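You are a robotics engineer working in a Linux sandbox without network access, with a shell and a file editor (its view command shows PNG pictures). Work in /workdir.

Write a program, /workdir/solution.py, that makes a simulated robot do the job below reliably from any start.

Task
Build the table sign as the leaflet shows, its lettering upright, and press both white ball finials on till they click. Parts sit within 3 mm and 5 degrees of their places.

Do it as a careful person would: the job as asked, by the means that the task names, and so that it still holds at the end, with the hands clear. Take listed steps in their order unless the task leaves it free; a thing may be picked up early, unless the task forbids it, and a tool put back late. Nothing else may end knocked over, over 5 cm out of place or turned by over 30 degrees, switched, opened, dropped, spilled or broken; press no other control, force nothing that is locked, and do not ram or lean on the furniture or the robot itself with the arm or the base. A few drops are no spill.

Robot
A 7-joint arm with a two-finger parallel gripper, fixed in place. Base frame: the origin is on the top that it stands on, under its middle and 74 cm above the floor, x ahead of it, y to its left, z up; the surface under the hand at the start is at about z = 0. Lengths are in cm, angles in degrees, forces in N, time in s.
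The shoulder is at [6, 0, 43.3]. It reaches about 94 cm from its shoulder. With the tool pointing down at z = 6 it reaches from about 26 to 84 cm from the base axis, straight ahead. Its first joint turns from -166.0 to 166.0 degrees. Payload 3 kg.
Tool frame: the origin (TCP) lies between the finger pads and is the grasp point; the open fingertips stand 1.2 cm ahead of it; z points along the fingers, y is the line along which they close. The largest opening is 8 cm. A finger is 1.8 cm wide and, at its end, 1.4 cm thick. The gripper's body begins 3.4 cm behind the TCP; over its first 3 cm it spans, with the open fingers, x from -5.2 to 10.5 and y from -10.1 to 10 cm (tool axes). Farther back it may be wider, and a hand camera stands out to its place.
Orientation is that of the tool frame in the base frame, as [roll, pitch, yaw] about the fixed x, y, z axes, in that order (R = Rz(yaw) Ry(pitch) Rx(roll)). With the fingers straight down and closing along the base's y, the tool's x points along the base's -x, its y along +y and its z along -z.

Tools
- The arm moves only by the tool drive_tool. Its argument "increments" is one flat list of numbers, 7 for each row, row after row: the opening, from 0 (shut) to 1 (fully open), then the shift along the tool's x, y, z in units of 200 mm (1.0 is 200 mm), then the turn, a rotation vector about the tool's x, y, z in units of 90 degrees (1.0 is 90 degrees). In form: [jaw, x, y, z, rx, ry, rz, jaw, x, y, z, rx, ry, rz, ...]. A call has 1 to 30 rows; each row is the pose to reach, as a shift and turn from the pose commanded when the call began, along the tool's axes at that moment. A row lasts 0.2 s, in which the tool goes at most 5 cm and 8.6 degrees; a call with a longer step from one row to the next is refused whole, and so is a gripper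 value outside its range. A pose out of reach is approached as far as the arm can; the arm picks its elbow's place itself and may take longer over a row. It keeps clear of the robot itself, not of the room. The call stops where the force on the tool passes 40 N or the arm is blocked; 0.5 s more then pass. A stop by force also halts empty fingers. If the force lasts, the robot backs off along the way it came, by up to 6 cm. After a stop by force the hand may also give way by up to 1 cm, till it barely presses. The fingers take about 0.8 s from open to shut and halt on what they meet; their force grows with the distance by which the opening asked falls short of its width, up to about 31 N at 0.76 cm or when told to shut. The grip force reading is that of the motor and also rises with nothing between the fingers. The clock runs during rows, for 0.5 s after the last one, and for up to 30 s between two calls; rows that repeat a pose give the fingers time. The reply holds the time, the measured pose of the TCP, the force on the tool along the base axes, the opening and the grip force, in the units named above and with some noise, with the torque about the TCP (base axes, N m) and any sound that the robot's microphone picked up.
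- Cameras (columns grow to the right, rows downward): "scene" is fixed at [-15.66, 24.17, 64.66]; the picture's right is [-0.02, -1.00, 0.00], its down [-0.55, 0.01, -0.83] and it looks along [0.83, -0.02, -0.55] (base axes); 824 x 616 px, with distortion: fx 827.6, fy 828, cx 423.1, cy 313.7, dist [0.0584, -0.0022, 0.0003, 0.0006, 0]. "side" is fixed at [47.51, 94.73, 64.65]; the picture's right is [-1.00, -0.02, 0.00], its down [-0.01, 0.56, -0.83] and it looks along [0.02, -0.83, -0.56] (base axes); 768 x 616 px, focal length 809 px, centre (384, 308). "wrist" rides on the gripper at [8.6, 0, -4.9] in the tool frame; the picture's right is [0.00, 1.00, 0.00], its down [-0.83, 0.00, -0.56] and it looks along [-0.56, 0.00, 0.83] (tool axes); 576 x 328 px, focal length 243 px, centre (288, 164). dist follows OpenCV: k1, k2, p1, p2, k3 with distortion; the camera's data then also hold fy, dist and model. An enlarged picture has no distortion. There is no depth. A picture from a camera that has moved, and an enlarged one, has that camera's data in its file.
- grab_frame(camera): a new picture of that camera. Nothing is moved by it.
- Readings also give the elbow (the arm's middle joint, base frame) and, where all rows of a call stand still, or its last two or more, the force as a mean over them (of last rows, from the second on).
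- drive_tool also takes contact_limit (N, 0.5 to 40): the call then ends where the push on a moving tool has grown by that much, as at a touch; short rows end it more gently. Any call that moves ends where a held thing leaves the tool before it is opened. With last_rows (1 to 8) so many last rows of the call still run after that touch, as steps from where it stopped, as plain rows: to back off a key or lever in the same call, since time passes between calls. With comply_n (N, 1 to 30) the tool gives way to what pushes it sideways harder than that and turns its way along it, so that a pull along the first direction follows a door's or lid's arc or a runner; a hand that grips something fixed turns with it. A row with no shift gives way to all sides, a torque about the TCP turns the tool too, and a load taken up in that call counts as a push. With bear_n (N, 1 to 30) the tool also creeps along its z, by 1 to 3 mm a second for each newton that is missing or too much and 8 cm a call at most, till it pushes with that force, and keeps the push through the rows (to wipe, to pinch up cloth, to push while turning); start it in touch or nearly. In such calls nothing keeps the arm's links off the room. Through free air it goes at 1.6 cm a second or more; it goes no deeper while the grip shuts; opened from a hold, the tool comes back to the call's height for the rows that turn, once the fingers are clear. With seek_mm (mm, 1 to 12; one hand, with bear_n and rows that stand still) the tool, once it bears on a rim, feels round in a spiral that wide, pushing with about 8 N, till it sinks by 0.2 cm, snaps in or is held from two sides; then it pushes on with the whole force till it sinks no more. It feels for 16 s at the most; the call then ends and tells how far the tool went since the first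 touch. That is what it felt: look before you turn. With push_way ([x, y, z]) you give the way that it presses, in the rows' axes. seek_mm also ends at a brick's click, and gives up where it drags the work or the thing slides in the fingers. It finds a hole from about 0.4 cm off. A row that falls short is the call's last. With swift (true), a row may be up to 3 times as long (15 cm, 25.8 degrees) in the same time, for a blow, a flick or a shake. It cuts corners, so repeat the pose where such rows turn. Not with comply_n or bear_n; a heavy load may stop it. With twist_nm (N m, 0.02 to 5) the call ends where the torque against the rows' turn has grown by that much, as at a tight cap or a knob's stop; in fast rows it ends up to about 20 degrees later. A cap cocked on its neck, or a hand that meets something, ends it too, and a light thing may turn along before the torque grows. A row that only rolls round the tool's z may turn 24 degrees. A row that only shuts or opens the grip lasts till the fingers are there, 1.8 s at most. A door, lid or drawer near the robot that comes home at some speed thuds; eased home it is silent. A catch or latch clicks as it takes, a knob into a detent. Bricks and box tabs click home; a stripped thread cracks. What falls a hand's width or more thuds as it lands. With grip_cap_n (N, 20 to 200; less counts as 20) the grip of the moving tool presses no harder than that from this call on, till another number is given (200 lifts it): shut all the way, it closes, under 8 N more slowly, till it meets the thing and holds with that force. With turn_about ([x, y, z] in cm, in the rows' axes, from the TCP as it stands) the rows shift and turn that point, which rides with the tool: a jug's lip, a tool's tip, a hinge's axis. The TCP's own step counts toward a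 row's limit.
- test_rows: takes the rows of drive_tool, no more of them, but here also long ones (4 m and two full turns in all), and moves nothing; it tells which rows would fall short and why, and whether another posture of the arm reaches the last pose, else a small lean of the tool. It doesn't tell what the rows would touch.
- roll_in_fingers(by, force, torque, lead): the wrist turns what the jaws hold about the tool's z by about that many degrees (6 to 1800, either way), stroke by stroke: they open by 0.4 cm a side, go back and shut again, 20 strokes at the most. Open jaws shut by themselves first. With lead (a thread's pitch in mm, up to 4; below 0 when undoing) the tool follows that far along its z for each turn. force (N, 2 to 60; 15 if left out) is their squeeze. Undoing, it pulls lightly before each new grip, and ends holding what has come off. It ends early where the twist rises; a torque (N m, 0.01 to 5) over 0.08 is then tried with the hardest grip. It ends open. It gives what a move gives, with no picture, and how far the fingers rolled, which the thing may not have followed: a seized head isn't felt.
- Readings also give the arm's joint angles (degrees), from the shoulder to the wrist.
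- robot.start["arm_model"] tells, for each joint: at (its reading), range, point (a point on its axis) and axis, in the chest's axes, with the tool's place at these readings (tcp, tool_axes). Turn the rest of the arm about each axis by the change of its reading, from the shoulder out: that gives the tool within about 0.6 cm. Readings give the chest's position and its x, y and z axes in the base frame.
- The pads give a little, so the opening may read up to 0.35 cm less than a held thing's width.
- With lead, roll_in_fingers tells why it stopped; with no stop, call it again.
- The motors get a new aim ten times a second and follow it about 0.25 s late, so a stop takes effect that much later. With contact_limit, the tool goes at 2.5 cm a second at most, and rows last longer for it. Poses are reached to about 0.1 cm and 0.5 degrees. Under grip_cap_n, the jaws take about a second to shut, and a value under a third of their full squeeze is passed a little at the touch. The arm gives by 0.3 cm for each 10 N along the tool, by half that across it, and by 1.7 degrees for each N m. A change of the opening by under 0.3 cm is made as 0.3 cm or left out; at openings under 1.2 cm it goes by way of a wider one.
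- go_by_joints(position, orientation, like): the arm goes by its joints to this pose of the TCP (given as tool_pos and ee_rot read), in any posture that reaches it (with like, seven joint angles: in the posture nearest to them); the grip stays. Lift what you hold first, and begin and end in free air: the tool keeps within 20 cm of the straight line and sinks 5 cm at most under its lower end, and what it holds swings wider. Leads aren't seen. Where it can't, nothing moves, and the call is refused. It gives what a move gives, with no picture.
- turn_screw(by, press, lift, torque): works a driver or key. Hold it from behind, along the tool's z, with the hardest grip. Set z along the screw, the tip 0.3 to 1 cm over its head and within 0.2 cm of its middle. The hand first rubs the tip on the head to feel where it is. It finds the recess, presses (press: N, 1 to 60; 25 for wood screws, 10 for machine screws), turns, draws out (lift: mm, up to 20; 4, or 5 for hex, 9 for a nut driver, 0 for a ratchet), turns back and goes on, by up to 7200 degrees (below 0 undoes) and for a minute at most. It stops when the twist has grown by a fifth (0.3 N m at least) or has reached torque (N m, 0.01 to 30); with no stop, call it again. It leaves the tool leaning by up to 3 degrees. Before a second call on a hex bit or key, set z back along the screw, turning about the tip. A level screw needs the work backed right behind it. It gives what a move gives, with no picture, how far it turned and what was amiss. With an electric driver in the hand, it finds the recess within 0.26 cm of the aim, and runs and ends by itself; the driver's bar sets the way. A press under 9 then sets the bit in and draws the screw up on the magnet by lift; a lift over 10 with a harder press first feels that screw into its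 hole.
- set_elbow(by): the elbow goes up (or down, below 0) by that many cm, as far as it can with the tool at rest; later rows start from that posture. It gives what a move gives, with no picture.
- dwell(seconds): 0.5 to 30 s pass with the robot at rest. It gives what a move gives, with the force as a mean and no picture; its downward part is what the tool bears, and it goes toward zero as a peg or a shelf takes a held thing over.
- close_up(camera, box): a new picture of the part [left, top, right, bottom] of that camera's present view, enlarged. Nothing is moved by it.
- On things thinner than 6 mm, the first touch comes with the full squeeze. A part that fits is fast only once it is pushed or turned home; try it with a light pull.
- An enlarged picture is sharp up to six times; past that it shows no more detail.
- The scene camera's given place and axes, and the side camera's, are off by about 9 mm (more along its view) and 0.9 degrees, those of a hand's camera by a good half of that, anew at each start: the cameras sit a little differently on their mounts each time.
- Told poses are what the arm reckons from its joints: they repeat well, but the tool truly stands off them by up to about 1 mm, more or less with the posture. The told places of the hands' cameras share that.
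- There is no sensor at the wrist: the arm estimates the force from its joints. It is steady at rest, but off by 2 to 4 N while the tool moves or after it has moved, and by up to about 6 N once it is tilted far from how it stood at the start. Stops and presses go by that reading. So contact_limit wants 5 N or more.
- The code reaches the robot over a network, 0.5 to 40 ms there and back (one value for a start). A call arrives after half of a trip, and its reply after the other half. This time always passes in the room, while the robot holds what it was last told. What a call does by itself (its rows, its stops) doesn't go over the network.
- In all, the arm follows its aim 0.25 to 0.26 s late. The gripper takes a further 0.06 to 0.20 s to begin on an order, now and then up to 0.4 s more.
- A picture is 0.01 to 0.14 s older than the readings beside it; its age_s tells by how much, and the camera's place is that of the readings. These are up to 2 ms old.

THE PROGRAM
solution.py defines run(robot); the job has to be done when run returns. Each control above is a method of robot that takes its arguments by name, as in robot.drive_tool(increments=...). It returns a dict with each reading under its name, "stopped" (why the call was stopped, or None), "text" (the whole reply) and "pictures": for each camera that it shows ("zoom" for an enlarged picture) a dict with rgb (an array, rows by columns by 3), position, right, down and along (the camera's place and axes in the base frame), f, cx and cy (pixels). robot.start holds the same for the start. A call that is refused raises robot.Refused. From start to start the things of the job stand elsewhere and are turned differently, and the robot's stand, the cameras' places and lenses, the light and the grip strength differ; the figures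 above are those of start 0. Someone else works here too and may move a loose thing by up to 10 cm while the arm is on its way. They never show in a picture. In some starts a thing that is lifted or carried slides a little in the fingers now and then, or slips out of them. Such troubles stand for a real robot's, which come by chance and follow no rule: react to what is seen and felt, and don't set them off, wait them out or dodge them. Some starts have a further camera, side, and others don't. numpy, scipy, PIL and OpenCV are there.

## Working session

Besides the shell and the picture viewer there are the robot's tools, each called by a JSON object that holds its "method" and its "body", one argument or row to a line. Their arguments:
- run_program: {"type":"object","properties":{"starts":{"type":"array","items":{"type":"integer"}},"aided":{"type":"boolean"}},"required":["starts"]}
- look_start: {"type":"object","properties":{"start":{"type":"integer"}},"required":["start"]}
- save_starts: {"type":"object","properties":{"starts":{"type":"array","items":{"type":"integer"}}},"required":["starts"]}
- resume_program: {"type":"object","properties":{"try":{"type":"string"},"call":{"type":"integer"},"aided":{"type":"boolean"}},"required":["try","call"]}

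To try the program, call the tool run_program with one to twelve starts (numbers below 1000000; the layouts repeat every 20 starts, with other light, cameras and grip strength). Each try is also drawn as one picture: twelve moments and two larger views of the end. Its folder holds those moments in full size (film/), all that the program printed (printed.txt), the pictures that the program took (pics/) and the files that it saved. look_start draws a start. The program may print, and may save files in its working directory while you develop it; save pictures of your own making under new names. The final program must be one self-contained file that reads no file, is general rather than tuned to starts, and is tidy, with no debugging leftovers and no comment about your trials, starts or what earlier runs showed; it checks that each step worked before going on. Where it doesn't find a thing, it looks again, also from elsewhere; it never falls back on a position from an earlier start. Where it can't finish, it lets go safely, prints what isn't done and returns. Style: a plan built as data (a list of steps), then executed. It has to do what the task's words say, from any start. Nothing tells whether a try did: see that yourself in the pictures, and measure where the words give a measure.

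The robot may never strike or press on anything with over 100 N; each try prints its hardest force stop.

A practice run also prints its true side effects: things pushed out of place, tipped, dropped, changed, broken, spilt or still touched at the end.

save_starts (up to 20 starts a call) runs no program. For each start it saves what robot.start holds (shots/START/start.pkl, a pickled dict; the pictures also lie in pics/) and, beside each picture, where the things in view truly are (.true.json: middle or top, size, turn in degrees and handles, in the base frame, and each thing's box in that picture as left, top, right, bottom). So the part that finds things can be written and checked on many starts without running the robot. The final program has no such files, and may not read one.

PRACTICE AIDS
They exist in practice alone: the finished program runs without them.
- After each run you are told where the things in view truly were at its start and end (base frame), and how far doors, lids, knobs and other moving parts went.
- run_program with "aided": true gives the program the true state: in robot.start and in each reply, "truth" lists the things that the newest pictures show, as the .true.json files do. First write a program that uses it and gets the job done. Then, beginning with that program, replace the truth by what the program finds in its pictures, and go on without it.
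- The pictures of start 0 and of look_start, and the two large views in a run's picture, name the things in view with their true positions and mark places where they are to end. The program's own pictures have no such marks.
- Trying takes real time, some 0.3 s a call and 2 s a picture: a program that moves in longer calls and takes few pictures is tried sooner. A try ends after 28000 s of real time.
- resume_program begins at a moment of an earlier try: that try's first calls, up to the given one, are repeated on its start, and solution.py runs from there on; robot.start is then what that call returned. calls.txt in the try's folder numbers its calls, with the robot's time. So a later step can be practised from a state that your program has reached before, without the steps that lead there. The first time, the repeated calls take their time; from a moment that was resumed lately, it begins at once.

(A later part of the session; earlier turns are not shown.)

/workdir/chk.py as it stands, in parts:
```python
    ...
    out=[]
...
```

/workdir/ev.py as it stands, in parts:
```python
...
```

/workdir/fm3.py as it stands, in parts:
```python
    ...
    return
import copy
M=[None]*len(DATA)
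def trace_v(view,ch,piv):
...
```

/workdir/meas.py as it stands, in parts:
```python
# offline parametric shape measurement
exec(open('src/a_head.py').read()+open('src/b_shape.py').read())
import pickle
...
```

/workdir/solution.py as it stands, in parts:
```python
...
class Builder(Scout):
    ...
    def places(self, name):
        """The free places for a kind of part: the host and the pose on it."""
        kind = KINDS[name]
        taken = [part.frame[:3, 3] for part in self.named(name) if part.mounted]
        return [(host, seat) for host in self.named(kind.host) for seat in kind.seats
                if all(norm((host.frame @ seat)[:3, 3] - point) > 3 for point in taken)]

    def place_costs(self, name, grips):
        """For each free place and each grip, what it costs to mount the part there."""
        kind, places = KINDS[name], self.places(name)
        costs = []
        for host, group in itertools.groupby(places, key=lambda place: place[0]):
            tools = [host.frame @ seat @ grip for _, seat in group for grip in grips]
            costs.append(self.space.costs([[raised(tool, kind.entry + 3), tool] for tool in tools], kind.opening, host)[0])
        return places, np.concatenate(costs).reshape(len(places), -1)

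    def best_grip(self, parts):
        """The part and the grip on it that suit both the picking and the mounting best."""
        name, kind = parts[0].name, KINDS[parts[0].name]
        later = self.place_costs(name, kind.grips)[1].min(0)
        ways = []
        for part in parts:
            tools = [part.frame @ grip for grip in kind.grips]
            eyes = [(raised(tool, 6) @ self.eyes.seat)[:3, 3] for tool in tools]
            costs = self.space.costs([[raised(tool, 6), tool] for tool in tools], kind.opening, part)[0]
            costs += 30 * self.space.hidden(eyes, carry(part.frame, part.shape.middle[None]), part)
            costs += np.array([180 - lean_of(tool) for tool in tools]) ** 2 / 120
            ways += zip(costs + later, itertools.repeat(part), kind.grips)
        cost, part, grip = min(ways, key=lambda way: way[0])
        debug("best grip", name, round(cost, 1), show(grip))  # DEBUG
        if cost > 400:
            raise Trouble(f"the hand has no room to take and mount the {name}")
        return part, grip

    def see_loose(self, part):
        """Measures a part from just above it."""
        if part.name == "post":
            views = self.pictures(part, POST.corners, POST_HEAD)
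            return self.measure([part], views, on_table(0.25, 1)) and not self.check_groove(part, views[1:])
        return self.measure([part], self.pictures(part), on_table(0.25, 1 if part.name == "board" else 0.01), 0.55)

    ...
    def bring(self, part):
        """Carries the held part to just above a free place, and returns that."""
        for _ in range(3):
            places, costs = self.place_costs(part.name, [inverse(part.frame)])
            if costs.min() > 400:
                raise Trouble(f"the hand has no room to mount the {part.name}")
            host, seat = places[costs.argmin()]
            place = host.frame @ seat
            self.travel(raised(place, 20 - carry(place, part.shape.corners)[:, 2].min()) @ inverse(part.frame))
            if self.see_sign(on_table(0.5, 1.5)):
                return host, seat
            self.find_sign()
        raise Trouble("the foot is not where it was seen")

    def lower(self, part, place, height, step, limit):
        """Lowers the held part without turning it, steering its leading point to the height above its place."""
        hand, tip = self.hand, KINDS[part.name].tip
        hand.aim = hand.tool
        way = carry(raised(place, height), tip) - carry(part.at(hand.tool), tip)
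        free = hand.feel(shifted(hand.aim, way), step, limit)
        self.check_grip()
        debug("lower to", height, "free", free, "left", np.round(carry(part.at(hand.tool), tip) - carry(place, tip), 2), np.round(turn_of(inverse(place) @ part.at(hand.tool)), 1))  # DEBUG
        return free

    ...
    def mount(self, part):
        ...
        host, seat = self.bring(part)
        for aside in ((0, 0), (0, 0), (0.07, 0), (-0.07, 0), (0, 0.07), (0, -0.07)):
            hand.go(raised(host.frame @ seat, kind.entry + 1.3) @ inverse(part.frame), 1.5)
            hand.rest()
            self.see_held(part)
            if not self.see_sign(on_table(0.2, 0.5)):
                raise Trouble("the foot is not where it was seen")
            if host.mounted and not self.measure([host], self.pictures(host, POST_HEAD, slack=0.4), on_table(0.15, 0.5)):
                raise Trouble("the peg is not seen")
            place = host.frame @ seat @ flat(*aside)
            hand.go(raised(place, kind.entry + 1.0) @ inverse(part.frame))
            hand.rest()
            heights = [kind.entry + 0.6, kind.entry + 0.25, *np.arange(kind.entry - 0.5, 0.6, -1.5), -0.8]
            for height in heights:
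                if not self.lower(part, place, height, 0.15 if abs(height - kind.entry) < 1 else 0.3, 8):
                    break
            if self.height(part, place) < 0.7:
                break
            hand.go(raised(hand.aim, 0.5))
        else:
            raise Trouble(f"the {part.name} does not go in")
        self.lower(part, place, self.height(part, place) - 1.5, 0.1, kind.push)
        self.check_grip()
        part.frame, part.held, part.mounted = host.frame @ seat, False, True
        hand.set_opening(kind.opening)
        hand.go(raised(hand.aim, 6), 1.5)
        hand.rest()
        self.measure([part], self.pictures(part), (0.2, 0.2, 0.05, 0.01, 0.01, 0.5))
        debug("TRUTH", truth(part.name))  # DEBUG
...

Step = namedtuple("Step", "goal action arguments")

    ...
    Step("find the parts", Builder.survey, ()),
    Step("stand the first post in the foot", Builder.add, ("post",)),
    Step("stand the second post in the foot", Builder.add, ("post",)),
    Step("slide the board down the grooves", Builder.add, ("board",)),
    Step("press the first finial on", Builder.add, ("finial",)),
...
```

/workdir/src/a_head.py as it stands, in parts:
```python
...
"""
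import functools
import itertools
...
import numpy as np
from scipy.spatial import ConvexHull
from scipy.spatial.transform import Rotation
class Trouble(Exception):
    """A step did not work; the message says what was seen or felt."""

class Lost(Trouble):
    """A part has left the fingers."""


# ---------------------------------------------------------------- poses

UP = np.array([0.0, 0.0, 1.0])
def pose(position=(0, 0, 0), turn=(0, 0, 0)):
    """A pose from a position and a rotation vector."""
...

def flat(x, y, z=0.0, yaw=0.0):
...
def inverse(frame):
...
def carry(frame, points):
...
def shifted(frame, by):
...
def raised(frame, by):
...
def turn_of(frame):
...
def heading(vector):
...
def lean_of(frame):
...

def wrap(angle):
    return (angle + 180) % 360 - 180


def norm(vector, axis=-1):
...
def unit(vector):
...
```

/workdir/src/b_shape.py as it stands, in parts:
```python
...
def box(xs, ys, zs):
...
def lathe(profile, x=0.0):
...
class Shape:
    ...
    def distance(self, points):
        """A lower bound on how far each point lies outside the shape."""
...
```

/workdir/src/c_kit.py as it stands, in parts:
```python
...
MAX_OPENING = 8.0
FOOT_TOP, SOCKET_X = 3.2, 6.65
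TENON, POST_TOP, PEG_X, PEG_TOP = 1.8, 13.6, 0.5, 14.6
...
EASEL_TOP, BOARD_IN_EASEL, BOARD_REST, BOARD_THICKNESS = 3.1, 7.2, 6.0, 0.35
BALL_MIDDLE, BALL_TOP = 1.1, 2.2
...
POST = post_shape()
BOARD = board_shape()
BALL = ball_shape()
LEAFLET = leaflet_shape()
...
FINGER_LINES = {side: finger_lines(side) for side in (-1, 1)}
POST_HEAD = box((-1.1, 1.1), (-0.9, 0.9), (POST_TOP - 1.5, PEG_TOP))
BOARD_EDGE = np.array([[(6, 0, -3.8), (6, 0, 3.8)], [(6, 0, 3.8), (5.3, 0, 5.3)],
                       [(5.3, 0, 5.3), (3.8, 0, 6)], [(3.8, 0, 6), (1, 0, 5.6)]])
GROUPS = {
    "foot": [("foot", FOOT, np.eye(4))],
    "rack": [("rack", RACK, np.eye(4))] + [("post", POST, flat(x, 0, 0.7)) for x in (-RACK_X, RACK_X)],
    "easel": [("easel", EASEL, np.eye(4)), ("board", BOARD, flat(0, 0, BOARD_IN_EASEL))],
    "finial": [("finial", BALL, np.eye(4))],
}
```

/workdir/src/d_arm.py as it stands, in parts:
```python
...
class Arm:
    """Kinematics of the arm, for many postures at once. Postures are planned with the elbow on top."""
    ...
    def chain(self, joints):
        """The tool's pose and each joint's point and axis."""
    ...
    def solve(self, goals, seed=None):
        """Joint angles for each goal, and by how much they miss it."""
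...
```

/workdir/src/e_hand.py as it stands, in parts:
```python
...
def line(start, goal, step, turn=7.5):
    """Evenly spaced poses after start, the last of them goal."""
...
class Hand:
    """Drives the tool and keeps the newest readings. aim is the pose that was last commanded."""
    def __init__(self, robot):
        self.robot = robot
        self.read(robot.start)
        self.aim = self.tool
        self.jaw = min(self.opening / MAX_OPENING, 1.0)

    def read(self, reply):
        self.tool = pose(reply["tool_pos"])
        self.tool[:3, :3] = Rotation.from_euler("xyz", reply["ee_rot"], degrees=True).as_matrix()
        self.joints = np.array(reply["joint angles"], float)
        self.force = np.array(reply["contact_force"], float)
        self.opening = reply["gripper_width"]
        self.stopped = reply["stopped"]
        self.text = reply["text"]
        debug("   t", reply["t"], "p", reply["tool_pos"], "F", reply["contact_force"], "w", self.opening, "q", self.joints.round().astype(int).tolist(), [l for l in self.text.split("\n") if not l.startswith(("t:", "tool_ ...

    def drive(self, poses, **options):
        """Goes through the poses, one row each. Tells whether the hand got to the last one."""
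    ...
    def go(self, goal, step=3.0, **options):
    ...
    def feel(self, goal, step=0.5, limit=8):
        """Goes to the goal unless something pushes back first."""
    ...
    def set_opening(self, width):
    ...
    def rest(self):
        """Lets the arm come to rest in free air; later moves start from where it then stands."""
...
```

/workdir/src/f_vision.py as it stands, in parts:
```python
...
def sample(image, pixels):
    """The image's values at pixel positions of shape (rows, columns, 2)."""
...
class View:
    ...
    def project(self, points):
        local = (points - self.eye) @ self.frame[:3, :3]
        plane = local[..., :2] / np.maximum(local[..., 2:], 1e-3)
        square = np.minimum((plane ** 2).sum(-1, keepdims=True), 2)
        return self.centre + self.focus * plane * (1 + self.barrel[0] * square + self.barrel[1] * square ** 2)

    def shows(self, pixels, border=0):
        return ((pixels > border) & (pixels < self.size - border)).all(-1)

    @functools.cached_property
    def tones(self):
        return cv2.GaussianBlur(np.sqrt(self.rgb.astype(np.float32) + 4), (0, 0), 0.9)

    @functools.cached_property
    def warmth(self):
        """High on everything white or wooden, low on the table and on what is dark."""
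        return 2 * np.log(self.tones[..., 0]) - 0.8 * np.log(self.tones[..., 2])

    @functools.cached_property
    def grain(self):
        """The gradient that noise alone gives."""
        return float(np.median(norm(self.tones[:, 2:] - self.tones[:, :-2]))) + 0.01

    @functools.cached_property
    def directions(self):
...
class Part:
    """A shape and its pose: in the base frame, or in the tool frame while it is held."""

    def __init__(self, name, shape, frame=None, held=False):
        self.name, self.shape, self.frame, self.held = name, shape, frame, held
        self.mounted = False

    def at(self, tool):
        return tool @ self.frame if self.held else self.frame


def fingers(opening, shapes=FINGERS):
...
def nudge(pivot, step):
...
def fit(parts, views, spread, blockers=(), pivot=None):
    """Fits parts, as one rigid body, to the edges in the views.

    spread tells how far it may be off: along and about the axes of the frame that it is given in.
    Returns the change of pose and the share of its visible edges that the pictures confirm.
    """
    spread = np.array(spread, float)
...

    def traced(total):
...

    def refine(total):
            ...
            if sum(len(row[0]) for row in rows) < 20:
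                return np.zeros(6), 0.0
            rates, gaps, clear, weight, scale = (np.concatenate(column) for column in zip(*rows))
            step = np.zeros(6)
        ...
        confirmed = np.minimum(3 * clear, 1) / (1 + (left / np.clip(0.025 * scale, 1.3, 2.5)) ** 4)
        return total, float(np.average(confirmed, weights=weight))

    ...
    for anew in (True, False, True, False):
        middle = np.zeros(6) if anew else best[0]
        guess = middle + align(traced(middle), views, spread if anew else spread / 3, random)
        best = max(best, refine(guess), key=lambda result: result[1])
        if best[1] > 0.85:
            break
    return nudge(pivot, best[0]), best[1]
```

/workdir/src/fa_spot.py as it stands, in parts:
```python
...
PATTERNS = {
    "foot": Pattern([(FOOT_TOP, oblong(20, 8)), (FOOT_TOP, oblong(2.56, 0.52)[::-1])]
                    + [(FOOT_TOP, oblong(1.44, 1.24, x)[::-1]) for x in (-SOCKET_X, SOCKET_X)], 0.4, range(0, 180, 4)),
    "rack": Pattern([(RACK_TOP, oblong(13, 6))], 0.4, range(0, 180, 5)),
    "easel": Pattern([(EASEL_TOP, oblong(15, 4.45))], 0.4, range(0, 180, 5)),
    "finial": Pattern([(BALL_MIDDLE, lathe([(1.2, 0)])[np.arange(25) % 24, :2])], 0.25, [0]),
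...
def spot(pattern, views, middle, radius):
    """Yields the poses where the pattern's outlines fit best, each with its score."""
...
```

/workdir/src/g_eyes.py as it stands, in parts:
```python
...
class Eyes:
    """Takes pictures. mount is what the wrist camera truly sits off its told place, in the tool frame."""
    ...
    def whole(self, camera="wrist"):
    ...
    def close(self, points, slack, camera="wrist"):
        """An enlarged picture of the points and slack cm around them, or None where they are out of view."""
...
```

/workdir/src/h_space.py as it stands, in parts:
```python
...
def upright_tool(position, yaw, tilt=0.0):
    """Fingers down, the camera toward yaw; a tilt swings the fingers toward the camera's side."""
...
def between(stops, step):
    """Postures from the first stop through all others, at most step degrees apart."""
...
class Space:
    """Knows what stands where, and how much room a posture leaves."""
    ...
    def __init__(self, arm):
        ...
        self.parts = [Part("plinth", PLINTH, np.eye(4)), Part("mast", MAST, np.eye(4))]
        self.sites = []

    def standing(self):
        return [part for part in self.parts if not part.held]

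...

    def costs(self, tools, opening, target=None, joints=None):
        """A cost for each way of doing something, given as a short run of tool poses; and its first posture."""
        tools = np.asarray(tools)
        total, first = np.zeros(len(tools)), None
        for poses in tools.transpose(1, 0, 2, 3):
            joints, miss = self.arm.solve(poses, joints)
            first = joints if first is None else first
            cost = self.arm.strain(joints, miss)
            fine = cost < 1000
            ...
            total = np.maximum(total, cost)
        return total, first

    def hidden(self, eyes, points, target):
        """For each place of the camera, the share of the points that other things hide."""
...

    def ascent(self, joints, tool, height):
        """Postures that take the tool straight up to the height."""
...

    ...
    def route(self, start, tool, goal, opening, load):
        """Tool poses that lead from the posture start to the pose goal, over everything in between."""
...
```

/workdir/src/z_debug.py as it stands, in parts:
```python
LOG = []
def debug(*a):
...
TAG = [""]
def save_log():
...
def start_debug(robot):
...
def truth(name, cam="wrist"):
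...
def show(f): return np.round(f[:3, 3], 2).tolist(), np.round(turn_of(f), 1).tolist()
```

```bash
cd /workdir && cp -r src tmp/src_v1 && python3 - <<'E'
import re
def sub(p,a,b,n=1):
    s=open(p).read(); assert s.count(a)>=1,(p,a); open(p,'w').write(s.replace(a,b) if n==0 else s.replace(a,b,n))
sub('src/a_head.py','''

class Lost(Trouble):
    """A part has left the fingers."""
''','')
sub('src/a_head.py','from scipy.spatial import ConvexHull','from scipy import ndimage\nfrom scipy.spatial import ConvexHull')
sub('src/a_head.py','import functools','import copy\nimport functools')
sub('src/a_head.py','''def wrap(angle):''','''def levelled(frame):
    return flat(*frame[:3, 3], heading(frame[:3, 0]))


def wrap(angle):''')
# vision
sub('src/f_vision.py','''    @functools.cached_property
    def grain(self):''','''    @functools.cached_property
    def tint(self):
        """Red against blue, whatever the brightness."""
        return 2 * np.log(self.tones[..., 0] / self.tones[..., 2])

    def tint_at(self, points):
        """The tint where points of shape (rows, columns, 3) show; not a number where they are out of view."""
        pixels = self.project(points)
        return np.where(self.shows(pixels, 1), sample(self.tint, pixels), np.nan)

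    @functools.cached_property
    def grain(self):''')
sub('src/f_vision.py','''    """A shape and its pose: in the base frame, or in the tool frame while it is held."""

    def __init__(self, name, shape, frame=None, held=False):
        self.name, self.shape, self.frame, self.held = name, shape, frame, held
        self.mounted = False

    def at(self, tool):
        return tool @ self.frame if self.held else self.frame
''','''    """A shape and its pose: in the base frame, or in the tool frame while it is held. home is where it last stood."""

    def __init__(self, name, shape, frame, held=False):
        self.name, self.shape, self.frame, self.held = name, shape, frame, held
        self.home, self.mounted = frame, False

    def at(self, tool):
        return tool @ self.frame if self.held else self.frame

    def middle(self):
        return carry(self.frame, self.shape.middle)

    def hides(self, eye, points, margin):
        back = inverse(self.frame)
        return self.shape.hides(carry(back, eye), carry(back, points), margin)


Match = namedtuple("Match", "change quality count")
"""A change of pose, the share of the visible edge points that pictures then confirm, and how many there are."""
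''')
sub('src/f_vision.py','''    spread tells how far it may be off: along and about the axes of the frame that it is given in.
    Returns the change of pose and the share of its visible edges that the pictures confirm.
''','''    spread tells how far it may be off: along and about the axes of the frame that it is given in.
''')
sub('src/f_vision.py','return np.zeros(6), 0.0\n','return Match(np.zeros(6), 0.0, 0.0)\n')
sub('src/f_vision.py','return total, float(np.average(confirmed, weights=weight))','return Match(total, np.average(confirmed, weights=weight), weight.sum())')
sub('src/f_vision.py','''else best[0]
''','''else best.change
''')
sub('src/f_vision.py','''key=lambda result: result[1])
        if best[1] > 0.85:
            break
    return nudge(pivot, best[0]), best[1]''','''key=lambda match: match.quality)
        if best.quality > 0.85:
            break
    return best._replace(change=nudge(pivot, best.change))''')
# spot
open('src/fa_spot.py','a').write('''

def blocked(eye, points, parts):
    """Which points have one of the parts between them and the eye."""
    return np.any([part.hides(eye, points, 0.3) for part in parts], axis=0)


def rods(views, middle, wood, known):
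    """Yields the middle and the direction of each long thing that is tinted like wood and is none of the known ones."""
    grid = np.moveaxis(np.mgrid[-24:24:0.5, -24:24:0.5, 0.5:19:0.5], 0, -1) + middle * (1, 1, 0)
    tints = np.array([view.tint_at(grid.reshape(len(grid), -1, 3)).reshape(grid.shape[:3]) for view in views])
    solid = (tints > wood).sum(0) >= 2
    points, votes = grid[solid], 0
    brown = [part for part in known if part.name in ("rack", "easel", "post", "leaflet")]
    for view, tint in zip(views, tints[:, solid]):
        votes += (tint > wood) & ~blocked(view.eye, 3 * points - 2 * view.eye, brown)
        votes -= 9 * ((tint <= wood) & ~blocked(view.eye, points, known))
    solid[solid] = votes >= 2
    labels = ndimage.label(solid)[0]
    for label in np.argsort(-np.bincount(labels[solid], minlength=1))[:3]:
        points = grid[solid & (labels == label)]
        if len(points) > 60:
            axis = np.linalg.svd(points - points.mean(0), full_matrices=False)[2][0]
            ends = np.percentile((points - points.mean(0)) @ axis, (1, 99))
            if 7 < ends[1] - ends[0] < 20:
                yield points.mean(0) + ends.mean() * axis, axis


def post_guesses(middle, axis):
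    """The poses of a post that lies along an axis, with either end first."""
    ends = [way for way in (axis, -axis) if way[2] > -0.8]
    turns = [flat(*middle, heading(way)) @ pose(turn=(0, np.degrees(np.arccos(way[2])), 0)) for way in ends]
    return [turn @ flat(0, 0, -POST.middle[2] - 0.2, roll) for turn in turns for roll in range(0, 360, 45)]


def ball_guesses(middle):
    """The poses in which a finial may have come to rest."""
    turns = [(0, 0), (0, 180), *itertools.product(range(0, 360, 45), (55, 92, 126, 150))]
    return [flat(*middle, yaw) @ pose(turn=(0, lean, 0)) @ pose(-UP * BALL_MIDDLE) for yaw, lean in turns]
''')
# hand
sub('src/e_hand.py','''        self.robot = robot
        self.read(robot.start)''','''        self.robot, self.clicks = robot, 0
        self.read(robot.start)''')
sub('src/e_hand.py','''        self.force = np.array(reply["contact_force"], float)
''','')
sub('src/e_hand.py','''        self.text = reply["text"]
''','''        sounds = [line for line in reply["text"].splitlines() if line.startswith("heard")]
        self.clicks += any("snap" in line or "click" in line for line in sounds)
''')
sub('src/e_hand.py','self.text.split','reply["text"].split')
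# space
sub('src/h_space.py','''        self.sites = []

''','''        self.sites = []
        self.random, self.variety = np.random.default_rng(0), 0.0

''')
sub('src/h_space.py','''        """A cost for each way of doing something, given as a short run of tool poses; and its first posture."""
        tools = np.asarray(tools)
        total, first = np.zeros(len(tools)), None
        for poses in tools.transpose(1, 0, 2, 3):
            joints, miss = self.arm.solve(poses, joints)
            first = joints if first is None else first
''','''        """A cost for each way of doing something, given as a short run of tool poses.

        variety adds some chance, so that a way which failed is not chosen over and over.
        """
        total, joints = np.zeros(len(tools)), None
        for poses in np.swapaxes(tools, 0, 1):
            joints, miss = self.arm.solve(poses, joints)
''')
sub('src/h_space.py','def costs(self, tools, opening, target=None, joints=None):','def costs(self, tools, opening, target=None):')
sub('src/h_space.py','        return total, first\n','        return total + self.random.uniform(0, self.variety, len(total))\n')
s=open('src/h_space.py').read()
a=s.index('    def hidden('); b=s.index('    def ascent(')
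s=s[:a]+'''    def hidden(self, cameras, point, target=None):
        """From which of the camera poses other things hide the point."""
        others = [part for part in self.standing() if part is not target]
        return blocked(point, np.array(cameras)[:, :3, 3], others)

'''+s[b:]
open('src/h_space.py','w').write(s)
E
cat > src/i_scout.py <<'E'


# ---------------------------------------------------------------- getting about and looking

SURVEY_HEIGHT, SIDE_VIEW_HEIGHT = 42.0, 34.0
FEASIBLE = 100.0
"""Costs below this are within the arm's reach and keep clear of everything."""


def on_table(shift, turn):
    """The spread of a thing that stands level at a known height."""
    return shift, shift, 0.02, 0.01, 0.01, turn


class Scout:
    """Moves the arm about in free air, and finds and measures things."""

    def __init__(self, robot):
        self.hand, self.arm = Hand(robot), Arm(robot.start)
        self.eyes, self.space = Eyes(robot, self.hand), Space(self.arm)
        self.space.sites.append(self.hand.tool[:2, 3])
        self.bearing = heading(self.hand.tool[:3, 3] - self.arm.base)
        self.overviews, self.missing = [], []

    def named(self, name):
        return [part for part in self.space.parts if part.name == name]

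    def load(self):
        return next((part for part in self.space.parts if part.held), None)

    def sign(self):
        return self.named("foot") + [part for part in self.space.parts if part.mounted]

    def lose(self, part):
        """Notes that a part has to be looked for, near where it was last thought to be."""
        part.frame, part.held, part.mounted = part.at(self.hand.tool), False, False
        self.space.parts.remove(part)
        self.missing.append(part)

    def check_grip(self):
        part = self.load()
        if part and self.hand.opening < BOARD_THICKNESS / 2:
            self.lose(part)
            raise Trouble(f"the {part.name} is not in the fingers")

    def rise(self, height):
        if self.hand.tool[2, 3] < height - 1:
            self.hand.go(raised(self.hand.aim, height - self.hand.aim[2, 3]))
        self.hand.rest()

    def unfold(self):
        """Brings the elbow on top, which the planned postures count on.

        An arm that reaches round the stand's mast gets past it by standing up straight.
        """
        def swing(joints):
            return self.hand.swing(self.arm.chain(joints[None])[0][0], joints)

        self.rise(SURVEY_HEIGHT)
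        end = self.arm.solve([self.vantage(self.bearing, 38)])[0][0]
        if not swing(end):
            turn, lean, twist = self.hand.joints[:3]
            tall = [(*shoulder, 15, 0, 20, 0) for shoulder in ((turn, lean, twist), (turn, -5, twist), (end[0], -5, 0))]
            if not all(swing(joints) for joints in between([self.hand.joints, *tall, end], 30)):
                raise Trouble("the arm cannot get its elbow on top")

    def travel(self, goal):
        hand = self.hand
        for tried in range(2):
            if tried or abs(np.sin(np.radians(hand.joints[1])) * hand.joints[2]) > 25:
                self.unfold()
            there = hand.drive(self.space.route(hand.joints, hand.aim, goal, hand.opening, self.load()))
            stopped = hand.stopped
            hand.rest()
            self.check_grip()
            if there:
                hand.go(goal)
                return hand.rest()
            if stopped and "force" in stopped:
                break
        raise Trouble(f"the arm did not get there ({stopped})")

    def visit(self, goal):
        """Goes to a pose that is only one of several to look from. Tells whether the arm got there."""
        try:
            self.travel(goal)
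        except Trouble:
            return False
        return True

    def pictures(self, part, *spots, slack=0.7):
        """Enlarged pictures of some spots on a part, or of all of it."""
        frame = part.at(self.hand.tool)
        TAG[0] = part.name + ("-held" if part.held else "")  # DEBUG
        views = [self.eyes.close(carry(frame, spot), slack) for spot in spots or [part.shape.corners]]
        return [view for view in views if view]

    def compare(self, parts, views, spread):
        others = [part for part in self.space.parts if part not in parts] + fingers(self.hand.opening)
        match = fit(parts, views, spread, others, (0, 0, 0.4) if parts[0].held else parts[0].middle())
        debug("fit", [p.name for p in parts], "held" * parts[0].held, "q %.2f" % match.quality, np.round((match.change @ parts[0].frame - parts[0].frame)[:3, 3], 2), np.round(turn_of(match.change), 1), "->", show((self.hand.tool if parts[0].held else np.eye(4)) @ match.change @ parts[0].frame), "n%d L%d" % (match.count, len(LOG)))  # DEBUG
        return match

    def measure(self, parts, views, spread, least=0.6):
        """Moves the parts to where the views show them. Tells whether they do show them."""
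        match = self.compare(parts, views, spread)
        if match.quality >= least:
            for part in parts:
                part.frame = match.change @ part.frame
        return match.quality >= least

    def calibrate(self):
        """Learns how the wrist camera sits, from its view of the fingers."""
        hand, eyes = self.hand, self.eyes
        hand.set_opening(MAX_OPENING)
        eyes.mount = np.eye(4)
        views = [view for finger in fingers(hand.opening) for view in self.pictures(finger, finger.shape.solids[0], slack=0.5)]
        match = fit(fingers(hand.opening, FINGER_LINES), views, (0.6, 0.4, 0.6, 0.5, 0.5, 0.5), (), eyes.seat[:3, 3])
        debug("mount q", match.quality)  # DEBUG
        eyes.mount = inverse(match.change)
        return match.quality > 0.8

    def vantage(self, bearing, radius, turn=0, tilt=10):
        """A high pose from which the wrist camera looks outward over the table."""
        bearing = np.clip(bearing, -112, 112)
        outward = flat(0, 0, 0, bearing)[:3, 0]
        self.space.sites.append((self.arm.base + (radius - 4) * outward)[:2])
        return upright_tool(self.arm.base + radius * outward + UP * SURVEY_HEIGHT, bearing + 180 + turn, tilt)

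    def overhead(self, point, turn=0):
        """A high pose from which the wrist camera looks down at a point."""
        way = point[:2] - self.arm.base[:2]
        return self.vantage(heading(way), np.clip(norm(way) - 4, 30, 64), turn, 22)

    def tour(self, near=None):
        """Moves from one vantage to the next and yields the view from each."""
        def stops():
            if near is not None:
                yield from (self.overhead(near, turn) for turn in (0, 80, -80))
            yield from (self.vantage(self.bearing + aside, 38, -aside / 2) for aside in (0, -28, 28))
            for part in self.named("rack") + self.named("easel") + self.named("foot"):
                yield from (self.overhead(part.middle(), turn) for turn in (70, -70))
            yield from (self.vantage(self.bearing + aside, 34) for aside in (-60, 60, -100, 100))

        for goal in stops():
            if self.space.costs([[goal]], self.hand.opening)[0] < FEASIBLE and self.visit(goal):
                TAG[0] = "wide"  # DEBUG
                yield self.eyes.whole()

    def around(self, point, take):
        """Aims the camera at a point from three sides, and returns the views that take gives there."""
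        yaws, tilts = np.array(list(itertools.product(range(0, 360, 20), (-6, 6, 20)))).T
        tools = []
        for yaw, tilt in zip(yaws, tilts):
            camera = upright_tool((0, 0, 0), yaw, tilt) @ self.eyes.seat
            eye = point + camera[:3, 2] * (SIDE_VIEW_HEIGHT - point[2]) / camera[2, 2]
            tools.append(upright_tool(eye - camera[:3, 3], yaw, tilt))
        costs = self.space.costs([[tool] for tool in tools], self.hand.opening) + tilts / 3
        costs += 40 * self.space.hidden([tool @ self.eyes.seat for tool in tools], point)
        views = []
        while len(views) < 3 and costs.min() < FEASIBLE:
            best = costs.argmin()
            if self.visit(tools[best]):
                TAG[0] = "around"  # DEBUG
                views.append(take())
                costs += 30 * np.maximum(1 - np.abs(wrap(yaws - yaws[best])) / 110, 0)
            costs[best] = np.inf
        return views

    def spots(self, name, view, least, moved=()):
        """The likeliest places of a thing in a view, leaving out those where something else is known to be."""
        others = [part for part in self.space.standing() if part not in moved]
        found = spot(PATTERNS[name], [view], self.arm.base, 92)
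        for frame, score in itertools.islice(found, 8):
            top = carry(frame, UP[None] * PATTERNS[name].outlines[0][0])
            if score > least and not any(part.hides(view.eye, top, 0)[0] for part in others):
                debug("spot", name, show(frame), round(score, 2))  # DEBUG
                yield frame

    def sightings(self, name, view, least):
        """Yields what looks like a thing in the view from where the hand stands, and also in an enlarged picture."""
        for frame in itertools.islice(self.spots(name, view, 0.62 if name == "finial" else 0.45), 3):
            parts = [Part(label, shape, frame @ place) for label, shape, place in GROUPS[name]]
            points = np.vstack([carry(part.frame, part.shape.corners) for part in parts])
            if view.shows(view.project(points)).mean() > 0.6:
                views = [self.eyes.close(points, 1.5)]
                if self.measure(parts, views, on_table(0.4, 0.01 if name == "finial" else 2.5), least):
                    yield parts, views

    def recognise(self, name, view):
        """Takes note of one more thing of a kind, if the view shows one."""
        for parts, views in self.sightings(name, view, 0.7):
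            self.space.parts += parts
            self.space.sites.append(parts[0].middle()[:2])
            for post in parts[1:] if name == "rack" else ():
                self.check_groove(post, views)
            return True
        return False

    def check_groove(self, post, views):
        """Turns the post round if the views fit that better. Tells whether it did."""
        ways = [post.frame, post.frame @ flat(0, 0, 0, 180)]
        qualities = []
        for post.frame in ways:
            qualities.append(self.compare([post], views, on_table(0.1, 0.5)).quality)
        turned = qualities[1] > qualities[0]
        post.frame = ways[int(turned)]
        return turned

    def find_leaflets(self, views):
        for frame, _ in itertools.islice(spot(PATTERNS["leaflet"], views, self.arm.base, 115), 4):
            leaflet = Part("leaflet", LEAFLET, frame)
            if self.measure([leaflet], views, on_table(1.2, 2), 0.55):
                if all(norm((leaflet.frame - other.frame)[:2, 3]) > 20 for other in self.named("leaflet")):
                    self.space.parts.append(leaflet)

    def survey(self):
        """Finds the foot, both stands with what they hold, and the leaflets."""
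        scene = self.eyes.whole("scene")
        sight = scene.eye - scene.frame[:3, 2] * scene.eye[2] / scene.frame[2, 2]
        foot = next(self.spots("foot", scene, 0.58), pose(sight))
        self.bearing = heading(foot[:3, 3] - self.arm.base)
        self.unfold()
        self.overviews, unseen = [], ["fingers"]
        for view in self.tour():
            if not self.overviews:
                if not self.calibrate():
                    continue
                view = self.eyes.whole()
            self.overviews.append(view)
            unseen = [name for name in ("foot", "rack", "easel") if not (self.named(name) or self.recognise(name, view))]
            if len(self.overviews) >= 3 and not unseen:
                self.find_leaflets(self.overviews)
                if self.named("leaflet") or len(self.overviews) > 6:
                    return
        raise Trouble(f"the {' and the '.join(unseen or ['leaflet'])} could not be seen")

    def find_finials(self):
        for view in itertools.chain([self.eyes.whole()], self.tour()):
            self.overviews.append(view)
            while len(self.named("finial")) < 2 and self.recognise("finial", view):
                pass
            if len(self.named("finial")) == 2:
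                return
        raise Trouble("not both finials could be seen")

    def find_sign(self):
        """Finds the foot, with all that it carries, after it was moved."""
        sign = self.sign()
        old = [part.frame for part in sign]
        for view in self.tour(sign[0].middle()):
            for frame in itertools.islice(self.spots("foot", view, 0.4, sign), 2):
                if frame[:3, 0] @ old[0][:3, 0] < 0:
                    frame = frame @ flat(0, 0, 0, 180)
                for part, was in zip(sign, old):
                    part.frame = frame @ inverse(old[0]) @ was
                if self.measure(sign, self.pictures(sign[0], slack=2), on_table(0.4, 2.5), 0.7):
                    return self.space.sites.append(frame[:2, 3])
                for part, was in zip(sign, old):
                    part.frame = was
        raise Trouble("the foot could not be found again")

    def table_tint(self):
        steps = np.arange(-20, 21, 2.0)
        points = box(steps, steps, [0])[None] + self.named("foot")[0].frame[:3, 3]
        return np.nanmedian([view.tint_at(points) for view in self.overviews])

    def leads(self, part, likely):
        """Yields sets of guesses at the pose of a missing part, each set about one place: the likely poses first."""
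        near = part.middle()
        yield from ([frame] for frame in likely if norm(frame[:2, 3] - near[:2]) < 5)
        if part.name == "finial":
            for view in self.tour(near):
                middles = [parts[0].middle() for parts, _ in self.sightings("finial", view, 0.45)]
                yield from map(ball_guesses, middles)
        if part.name == "post":
            for aside in (np.zeros(3), *lathe([(18, 0)])[::6]):
                middle = near * (1, 1, 0) + aside + 3 * UP
                views = self.around(middle, self.eyes.whole)
                if len(views) > 1:
                    yield from itertools.starmap(post_guesses, rods(views, middle, self.table_tint() + 0.75, self.space.parts))

    def examine(self, part, guesses):
        """Looks at a place from three sides, and gives the part the pose that explains most of the edges there."""
        points = np.vstack([carry(frame, part.shape.corners) for frame in guesses])
        views = self.around(carry(guesses[0], part.shape.middle), lambda: self.eyes.close(points, 1.5))
        spread = (0.3, 0.3, 0.15, 10, 10, 10) if part.name == "finial" else (1, 1, 1, 5, 5, 8)
        found = []
        for frame in guesses:
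            match = self.compare([Part(part.name, part.shape, frame)], views, spread)
            found.append(((match.quality - 0.4) * match.count, match.quality, match.change @ frame))
        _, quality, frame = max(found, key=lambda result: result[0])
        debug("EXAMINED", part.name, "q %.2f" % quality, carry(frame, part.shape.middle).round(2), "lean %.0f" % lean_of(frame), truth(part.name))  # DEBUG
        if quality >= 0.6:
            part.frame = frame
        return quality >= 0.6
E
cat > src/j_build.py <<'E'


# ---------------------------------------------------------------- taking and putting down

Kind = namedtuple("Kind", "shape opening handle yaws host seats tip entry push")
"""How a part is handled: the fingers' opening round it; the point where they take it, and from which sides;
what takes it, and its places there; its leading point; how far above its place that meets the host; the last push."""

KINDS = {
    "post": Kind(POST, 4.2, (0, 0, 12.1), range(0, 360, 90), "foot",
                 [flat(SOCKET_X, 0, FOOT_TOP - TENON), flat(-SOCKET_X, 0, FOOT_TOP - TENON, 180)], (0, 0, 0), TENON, 12),
    "board": Kind(BOARD, 2.5, (0, 0, 4.3), (0, 180), "foot",
                  [flat(0, 0, FOOT_TOP + BOARD_REST, yaw) for yaw in (0, 180)], (0, 0, -2), 11.0, 8),
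    "finial": Kind(BALL, 4.2, (0, 0, BALL_MIDDLE), range(0, 360, 15), "post",
                   [flat(PEG_X, 0, POST_TOP, yaw) for yaw in range(0, 360, 30)], (0, 0, 0), 1.0, 30),
}

FINGERTIPS = box((-0.9, 0.9), (-2.5, 2.5), (1.2,))
HOVER = 6.0


def lowest(frame, points):
    return carry(frame, points)[:, 2].min()


def clear_of(floor, tool):
    """The tool's pose, raised as far as the fingertips need to stay off a surface at that height."""
    return raised(tool, max(0.0, floor + 0.25 - lowest(tool, FINGERTIPS)))


def has_fallen(part):
    return lean_of(part.frame) > 15


def grips_on(part):
    """The tool's possible poses on a part, in the part's frame. One that has fallen may be taken at a wider slant."""
    kind, slant = KINDS[part.name], 52 if has_fallen(part) else 34
    floor = max(0.0, lowest(part.frame, part.shape.corners) - 0.1)
    tools = [part.frame @ upright_tool(kind.handle, yaw, tilt) for yaw in kind.yaws for tilt in range(-180, 180, 10)]
    return [inverse(part.frame) @ clear_of(floor, tool) for tool in tools if 180 - lean_of(tool) < slant]


class Handler(Scout):
    """Takes loose parts, puts them down, and finds them again."""

    def ways_to_take(self, part, space):
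        """The feasible grips on a part, each after its cost and the part."""
        grips = grips_on(part)
        tools = [part.frame @ grip for grip in grips]
        costs = space.costs([[raised(tool, HOVER), tool] for tool in tools], KINDS[part.name].opening, part)
        costs += 30 * space.hidden([raised(tool, HOVER) @ self.eyes.seat for tool in tools], part.middle(), part)
        costs += np.array([180 - lean_of(tool) for tool in tools]) ** 2 / 120
        return [(cost, part, grip) for cost, grip in zip(costs, grips) if cost < FEASIBLE]

    def see_loose(self, part):
        """Measures a part from just above it."""
        if has_fallen(part):
            return self.measure([part], self.pictures(part), (0.2, 0.2, 0.05, 0.5, 0.5, 1), 0.45)
        if part.name == "post":
            views = self.pictures(part, POST.corners, POST_HEAD)
            return self.measure([part], views, on_table(0.25, 1)) and not self.check_groove(part, views[1:])
        return self.measure([part], self.pictures(part), on_table(0.25, 1 if part.name == "board" else 0.01), 0.55)

    def see_held(self, part):
        """Measures how a part sits in the fingers, and looks more widely if it has slid in them."""
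        self.check_grip()
        if part.name == "post":
            spots, play = (POST.solids[0], POST.solids[1], POST_HEAD), np.array((0.4, 0.03, 0.4, 0.2, 4, 0.3))
        elif part.name == "board":
            near = np.sign(carry(inverse(part.frame), self.eyes.seat[:3, 3])[0])
            spots, play = BOARD_EDGE * (near, 1, 1), np.array((0.4, 0.03, 0.4, 0.2, 4, 0.3))
        else:
            spots, play = (), np.array((0.2, 0.03, 0.2, 0.2, 1, 0.01))
        seen = self.measure([part], self.pictures(part, *spots, slack=0.4), play, 0.72)
        if not seen:
            self.measure([part], self.pictures(part, *spots, slack=2), play * (3, 1, 3, 1, 2, 1), 0.5)
            seen = self.measure([part], self.pictures(part, *spots, slack=0.4), play)
        debug("TRUTH", truth(part.name))  # DEBUG
        if not seen:
            raise Trouble(f"the {part.name} is not seen in the fingers")

    def take(self, part, grip):
        hand = self.hand
        hand.set_opening(KINDS[part.name].opening)
        self.travel(raised(part.frame @ grip, HOVER))
        part.home = part.frame
        if not self.see_loose(part):
            self.lose(part)
            raise Trouble(f"the {part.name} is not as it was seen")
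        goal = part.frame @ grip
        hand.go(raised(goal, HOVER - 2))
        if not hand.feel(goal):
            raise Trouble(f"the fingers met something on the way to the {part.name}")
        hand.rest()
        hand.go(goal)
        hand.set_opening(0)
        part.home, part.frame, part.held = part.frame, inverse(hand.tool) @ part.frame, True
        self.check_grip()
        if not hand.go(raised(hand.aim, 5), 1.0):
            self.check_grip()
            raise Trouble(f"the {part.name} does not come up")
        hand.rest()
        self.see_held(part)

    def let_go(self, opening):
        self.hand.set_opening(opening)
        self.hand.go(raised(self.hand.aim, HOVER), 1.5)
        self.hand.rest()

    def put_down(self, part, place):
        """Lowers the held part till it bears at a place, and lets go. How it then rests is yet to be seen."""
        tool = clear_of(0.2, place @ inverse(part.frame))
        self.travel(raised(tool, HOVER))
        self.hand.feel(raised(tool, -0.25), 0.3)
        part.home = place
        self.lose(part)
        self.let_go(KINDS[part.name].opening)

    def foreseen(self):
        """The space as it will be when the posts and the board stand in the foot."""
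        space, foot = copy.copy(self.space), self.named("foot")[0].frame
        space.parts = [part for part in space.parts if part.name not in ("post", "board")]
        space.parts += [Part(name, KINDS[name].shape, foot @ seat) for name in ("post", "board") for seat in KINDS[name].seats]
        return space

    def free_spot(self, part):
        """A point on the bare table, well within reach and away from everything but the part."""
        ways = list(itertools.product(range(32, 66, 3), self.bearing + np.arange(-60, 61, 4)))
        points = np.array([self.arm.base + flat(0, 0, 0, bearing)[:3, 0] * radius for radius, bearing in ways])
        fence = self.space.fence()
        gaps = [other.shape.distance(carry(inverse(other.frame), points + 2 * UP))
                for other in self.space.standing() + self.foreseen().standing() if other is not part]
        gaps = np.min([*gaps, -(points[:, :2] @ fence[:, :2].T + fence[:, 2]).max(1)], axis=0)
        patches = points[:, None] + lathe([(radius, 0) for radius in (2, 4, 6, 8)])
        table = self.table_tint()
        bare = np.max([(np.abs(view.tint_at(patches) - table) < 0.2).mean(1) for view in self.overviews], axis=0)
        merit = np.minimum(gaps, 16) + 100 * bare - np.abs(norm(points - self.arm.base) - 50) / 8 - norm(points - part.middle()) / 20
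        debug("free spot", points[merit.argmax()].round(), gaps[merit.argmax()], bare[merit.argmax()])  # DEBUG
        return points[merit.argmax()]

    def set_aside(self, part):
        """Takes a part to a free spot and puts it down as upright as the hand can."""
        kind, point = KINDS[part.name], self.free_spot(part)
        slants = range(-90, 91, 10) if has_fallen(part) else range(-20, 21, 10)
        tools = [upright_tool(point + UP * max(kind.handle[2], 1.7), yaw, tilt) for yaw in range(0, 360, 30) for tilt in slants]
        later = self.space.costs([[raised(tool, HOVER), tool] for tool in tools], kind.opening, part)
        ways = []
        for cost, _, grip in self.ways_to_take(part, self.space):
            leans = np.array([lean_of(tool @ inverse(grip)) for tool in tools])
            costs = cost + later + leans * (10 if part.name == "post" else 1)
            ways.append((costs.min(), grip, tools[costs.argmin()]))
        cost, grip, tool = min(ways, key=lambda way: way[0], default=(np.inf, None, None))
        if cost > FEASIBLE + 2 * min(lean_of(part.frame), 60):
            raise Trouble(f"the hand has no room to move the {part.name}")
        debug("set aside", round(cost), "pick slant", round(180 - lean_of(part.frame @ grip)), "put slant", round(180 - lean_of(tool)), "lean", round(lean_of(part.frame)), "->", round(lean_of(tool @ inverse(grip))))  # DEBUG
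        self.take(part, grip)
        place = tool @ part.frame
        place = levelled(place) if lean_of(place) < 15 else place
        self.put_down(part, raised(place, -lowest(place, part.shape.corners)))
        self.find_missing()

    def places(self, name):
        """The free places for a kind of part: the host and the pose on it."""
        kind = KINDS[name]
        taken = [part.frame[:3, 3] for part in self.named(name) if part.mounted]
        hosts = [host for host in self.named(kind.host) if host in self.sign()]
        return [(host, seat) for host in hosts for seat in kind.seats
                if all(norm((host.frame @ seat)[:3, 3] - point) > 3 for point in taken)]

    def in_place(self, part):
        """Whether a part sits at a place that is free. A finial counts from when it is on its peg."""
        offsets = [inverse(host.frame @ seat) @ part.frame for host, seat in self.places(part.name)]
        if part.name == "finial":
            return any(norm(offset[:3, 3]) < 0.7 for offset in offsets)
        return any(norm(carry(offset, part.shape.middle) - part.shape.middle) < 0.3 and norm(turn_of(offset)) < 5
                   for offset in offsets)

    def find_missing(self):
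        """Finds each part that was moved, was put down or has slipped from the fingers."""
        while self.missing:
            part = self.missing[0]
            seats = {tuple((host.frame @ seat)[:2, 3].round()): host.frame @ seat for host, seat in self.places(part.name)}
            likely = list(seats.values()) + ([] if part.name == "finial" else [part.home])
            if not any(self.examine(part, guesses) for guesses in self.leads(part, likely)):
                raise Trouble(f"the {part.name} could not be found again")
            if part.name == "finial" and lean_of(part.frame) < 25:
                part.frame = flat(*part.middle()[:2], part.frame[2, 3] if part.frame[2, 3] > 1 else 0)
            part.mounted = self.in_place(part)
            self.space.parts.append(self.missing.pop(0))
            inward = unit(self.named("foot")[0].middle() - part.middle())
            self.space.sites.append((part.middle() + 8 * inward)[:2])

    def recover(self):
        """After a setback: puts back what the hand holds, and looks for what has gone astray."""
        self.space.variety += 2
        self.rise(self.hand.tool[2, 3] + 3)
        if self.load():
            self.put_down(self.load(), self.load().home)
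        self.find_missing()

    def withdraw(self):
        """Sets down whatever the hand still holds, right where it is, and takes the hand away."""
        if self.load():
            self.hand.feel(raised(self.hand.aim, 1.5 - self.hand.aim[2, 3]))
            self.let_go(KINDS[self.load().name].opening)
        self.rise(SIDE_VIEW_HEIGHT)


# ---------------------------------------------------------------- building

class Builder(Handler):
    """Mounts the parts."""

    def make_room(self):
        """Moves each finial aside that the hand could hardly get at once the sign stands."""
        for ball in self.named("finial"):
            ways = self.ways_to_take(ball, self.foreseen())
            debug("room for ball", show(ball.frame), len(ways), sum(way[0] < 30 for way in ways))  # DEBUG
            if sum(way[0] < 30 for way in ways) < 5:
                self.set_aside(ball)

    def place_costs(self, name, grips):
        """For each free place and each grip, what it costs to mount the part there."""
        kind, places = KINDS[name], self.places(name)
        costs = []
        for host, group in itertools.groupby(places, key=lambda place: place[0]):
            tools = [host.frame @ seat @ grip for _, seat in group for grip in grips]
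            costs.append(self.space.costs([[raised(tool, kind.entry + 3), tool] for tool in tools], kind.opening, host))
        return places, np.concatenate(costs).reshape(len(places), -1)

    def best_grip(self, parts):
        """The part and the grip on it that suit both the taking and the mounting best."""
        ways = sorted((way for part in parts for way in self.ways_to_take(part, self.space)), key=lambda way: way[0])[:60]
        if ways:
            costs = self.place_costs(parts[0].name, [grip for _, _, grip in ways])[1].min(0) + [way[0] for way in ways]
            debug("best grip", parts[0].name, round(costs.min(), 1), show(ways[costs.argmin()][2]))  # DEBUG
            if costs.min() < 2 * FEASIBLE:
                return ways[costs.argmin()][1:]
        raise Trouble(f"the hand has no room to take and mount the {parts[0].name}")

    def see_sign(self, spread):
        sign = self.sign()
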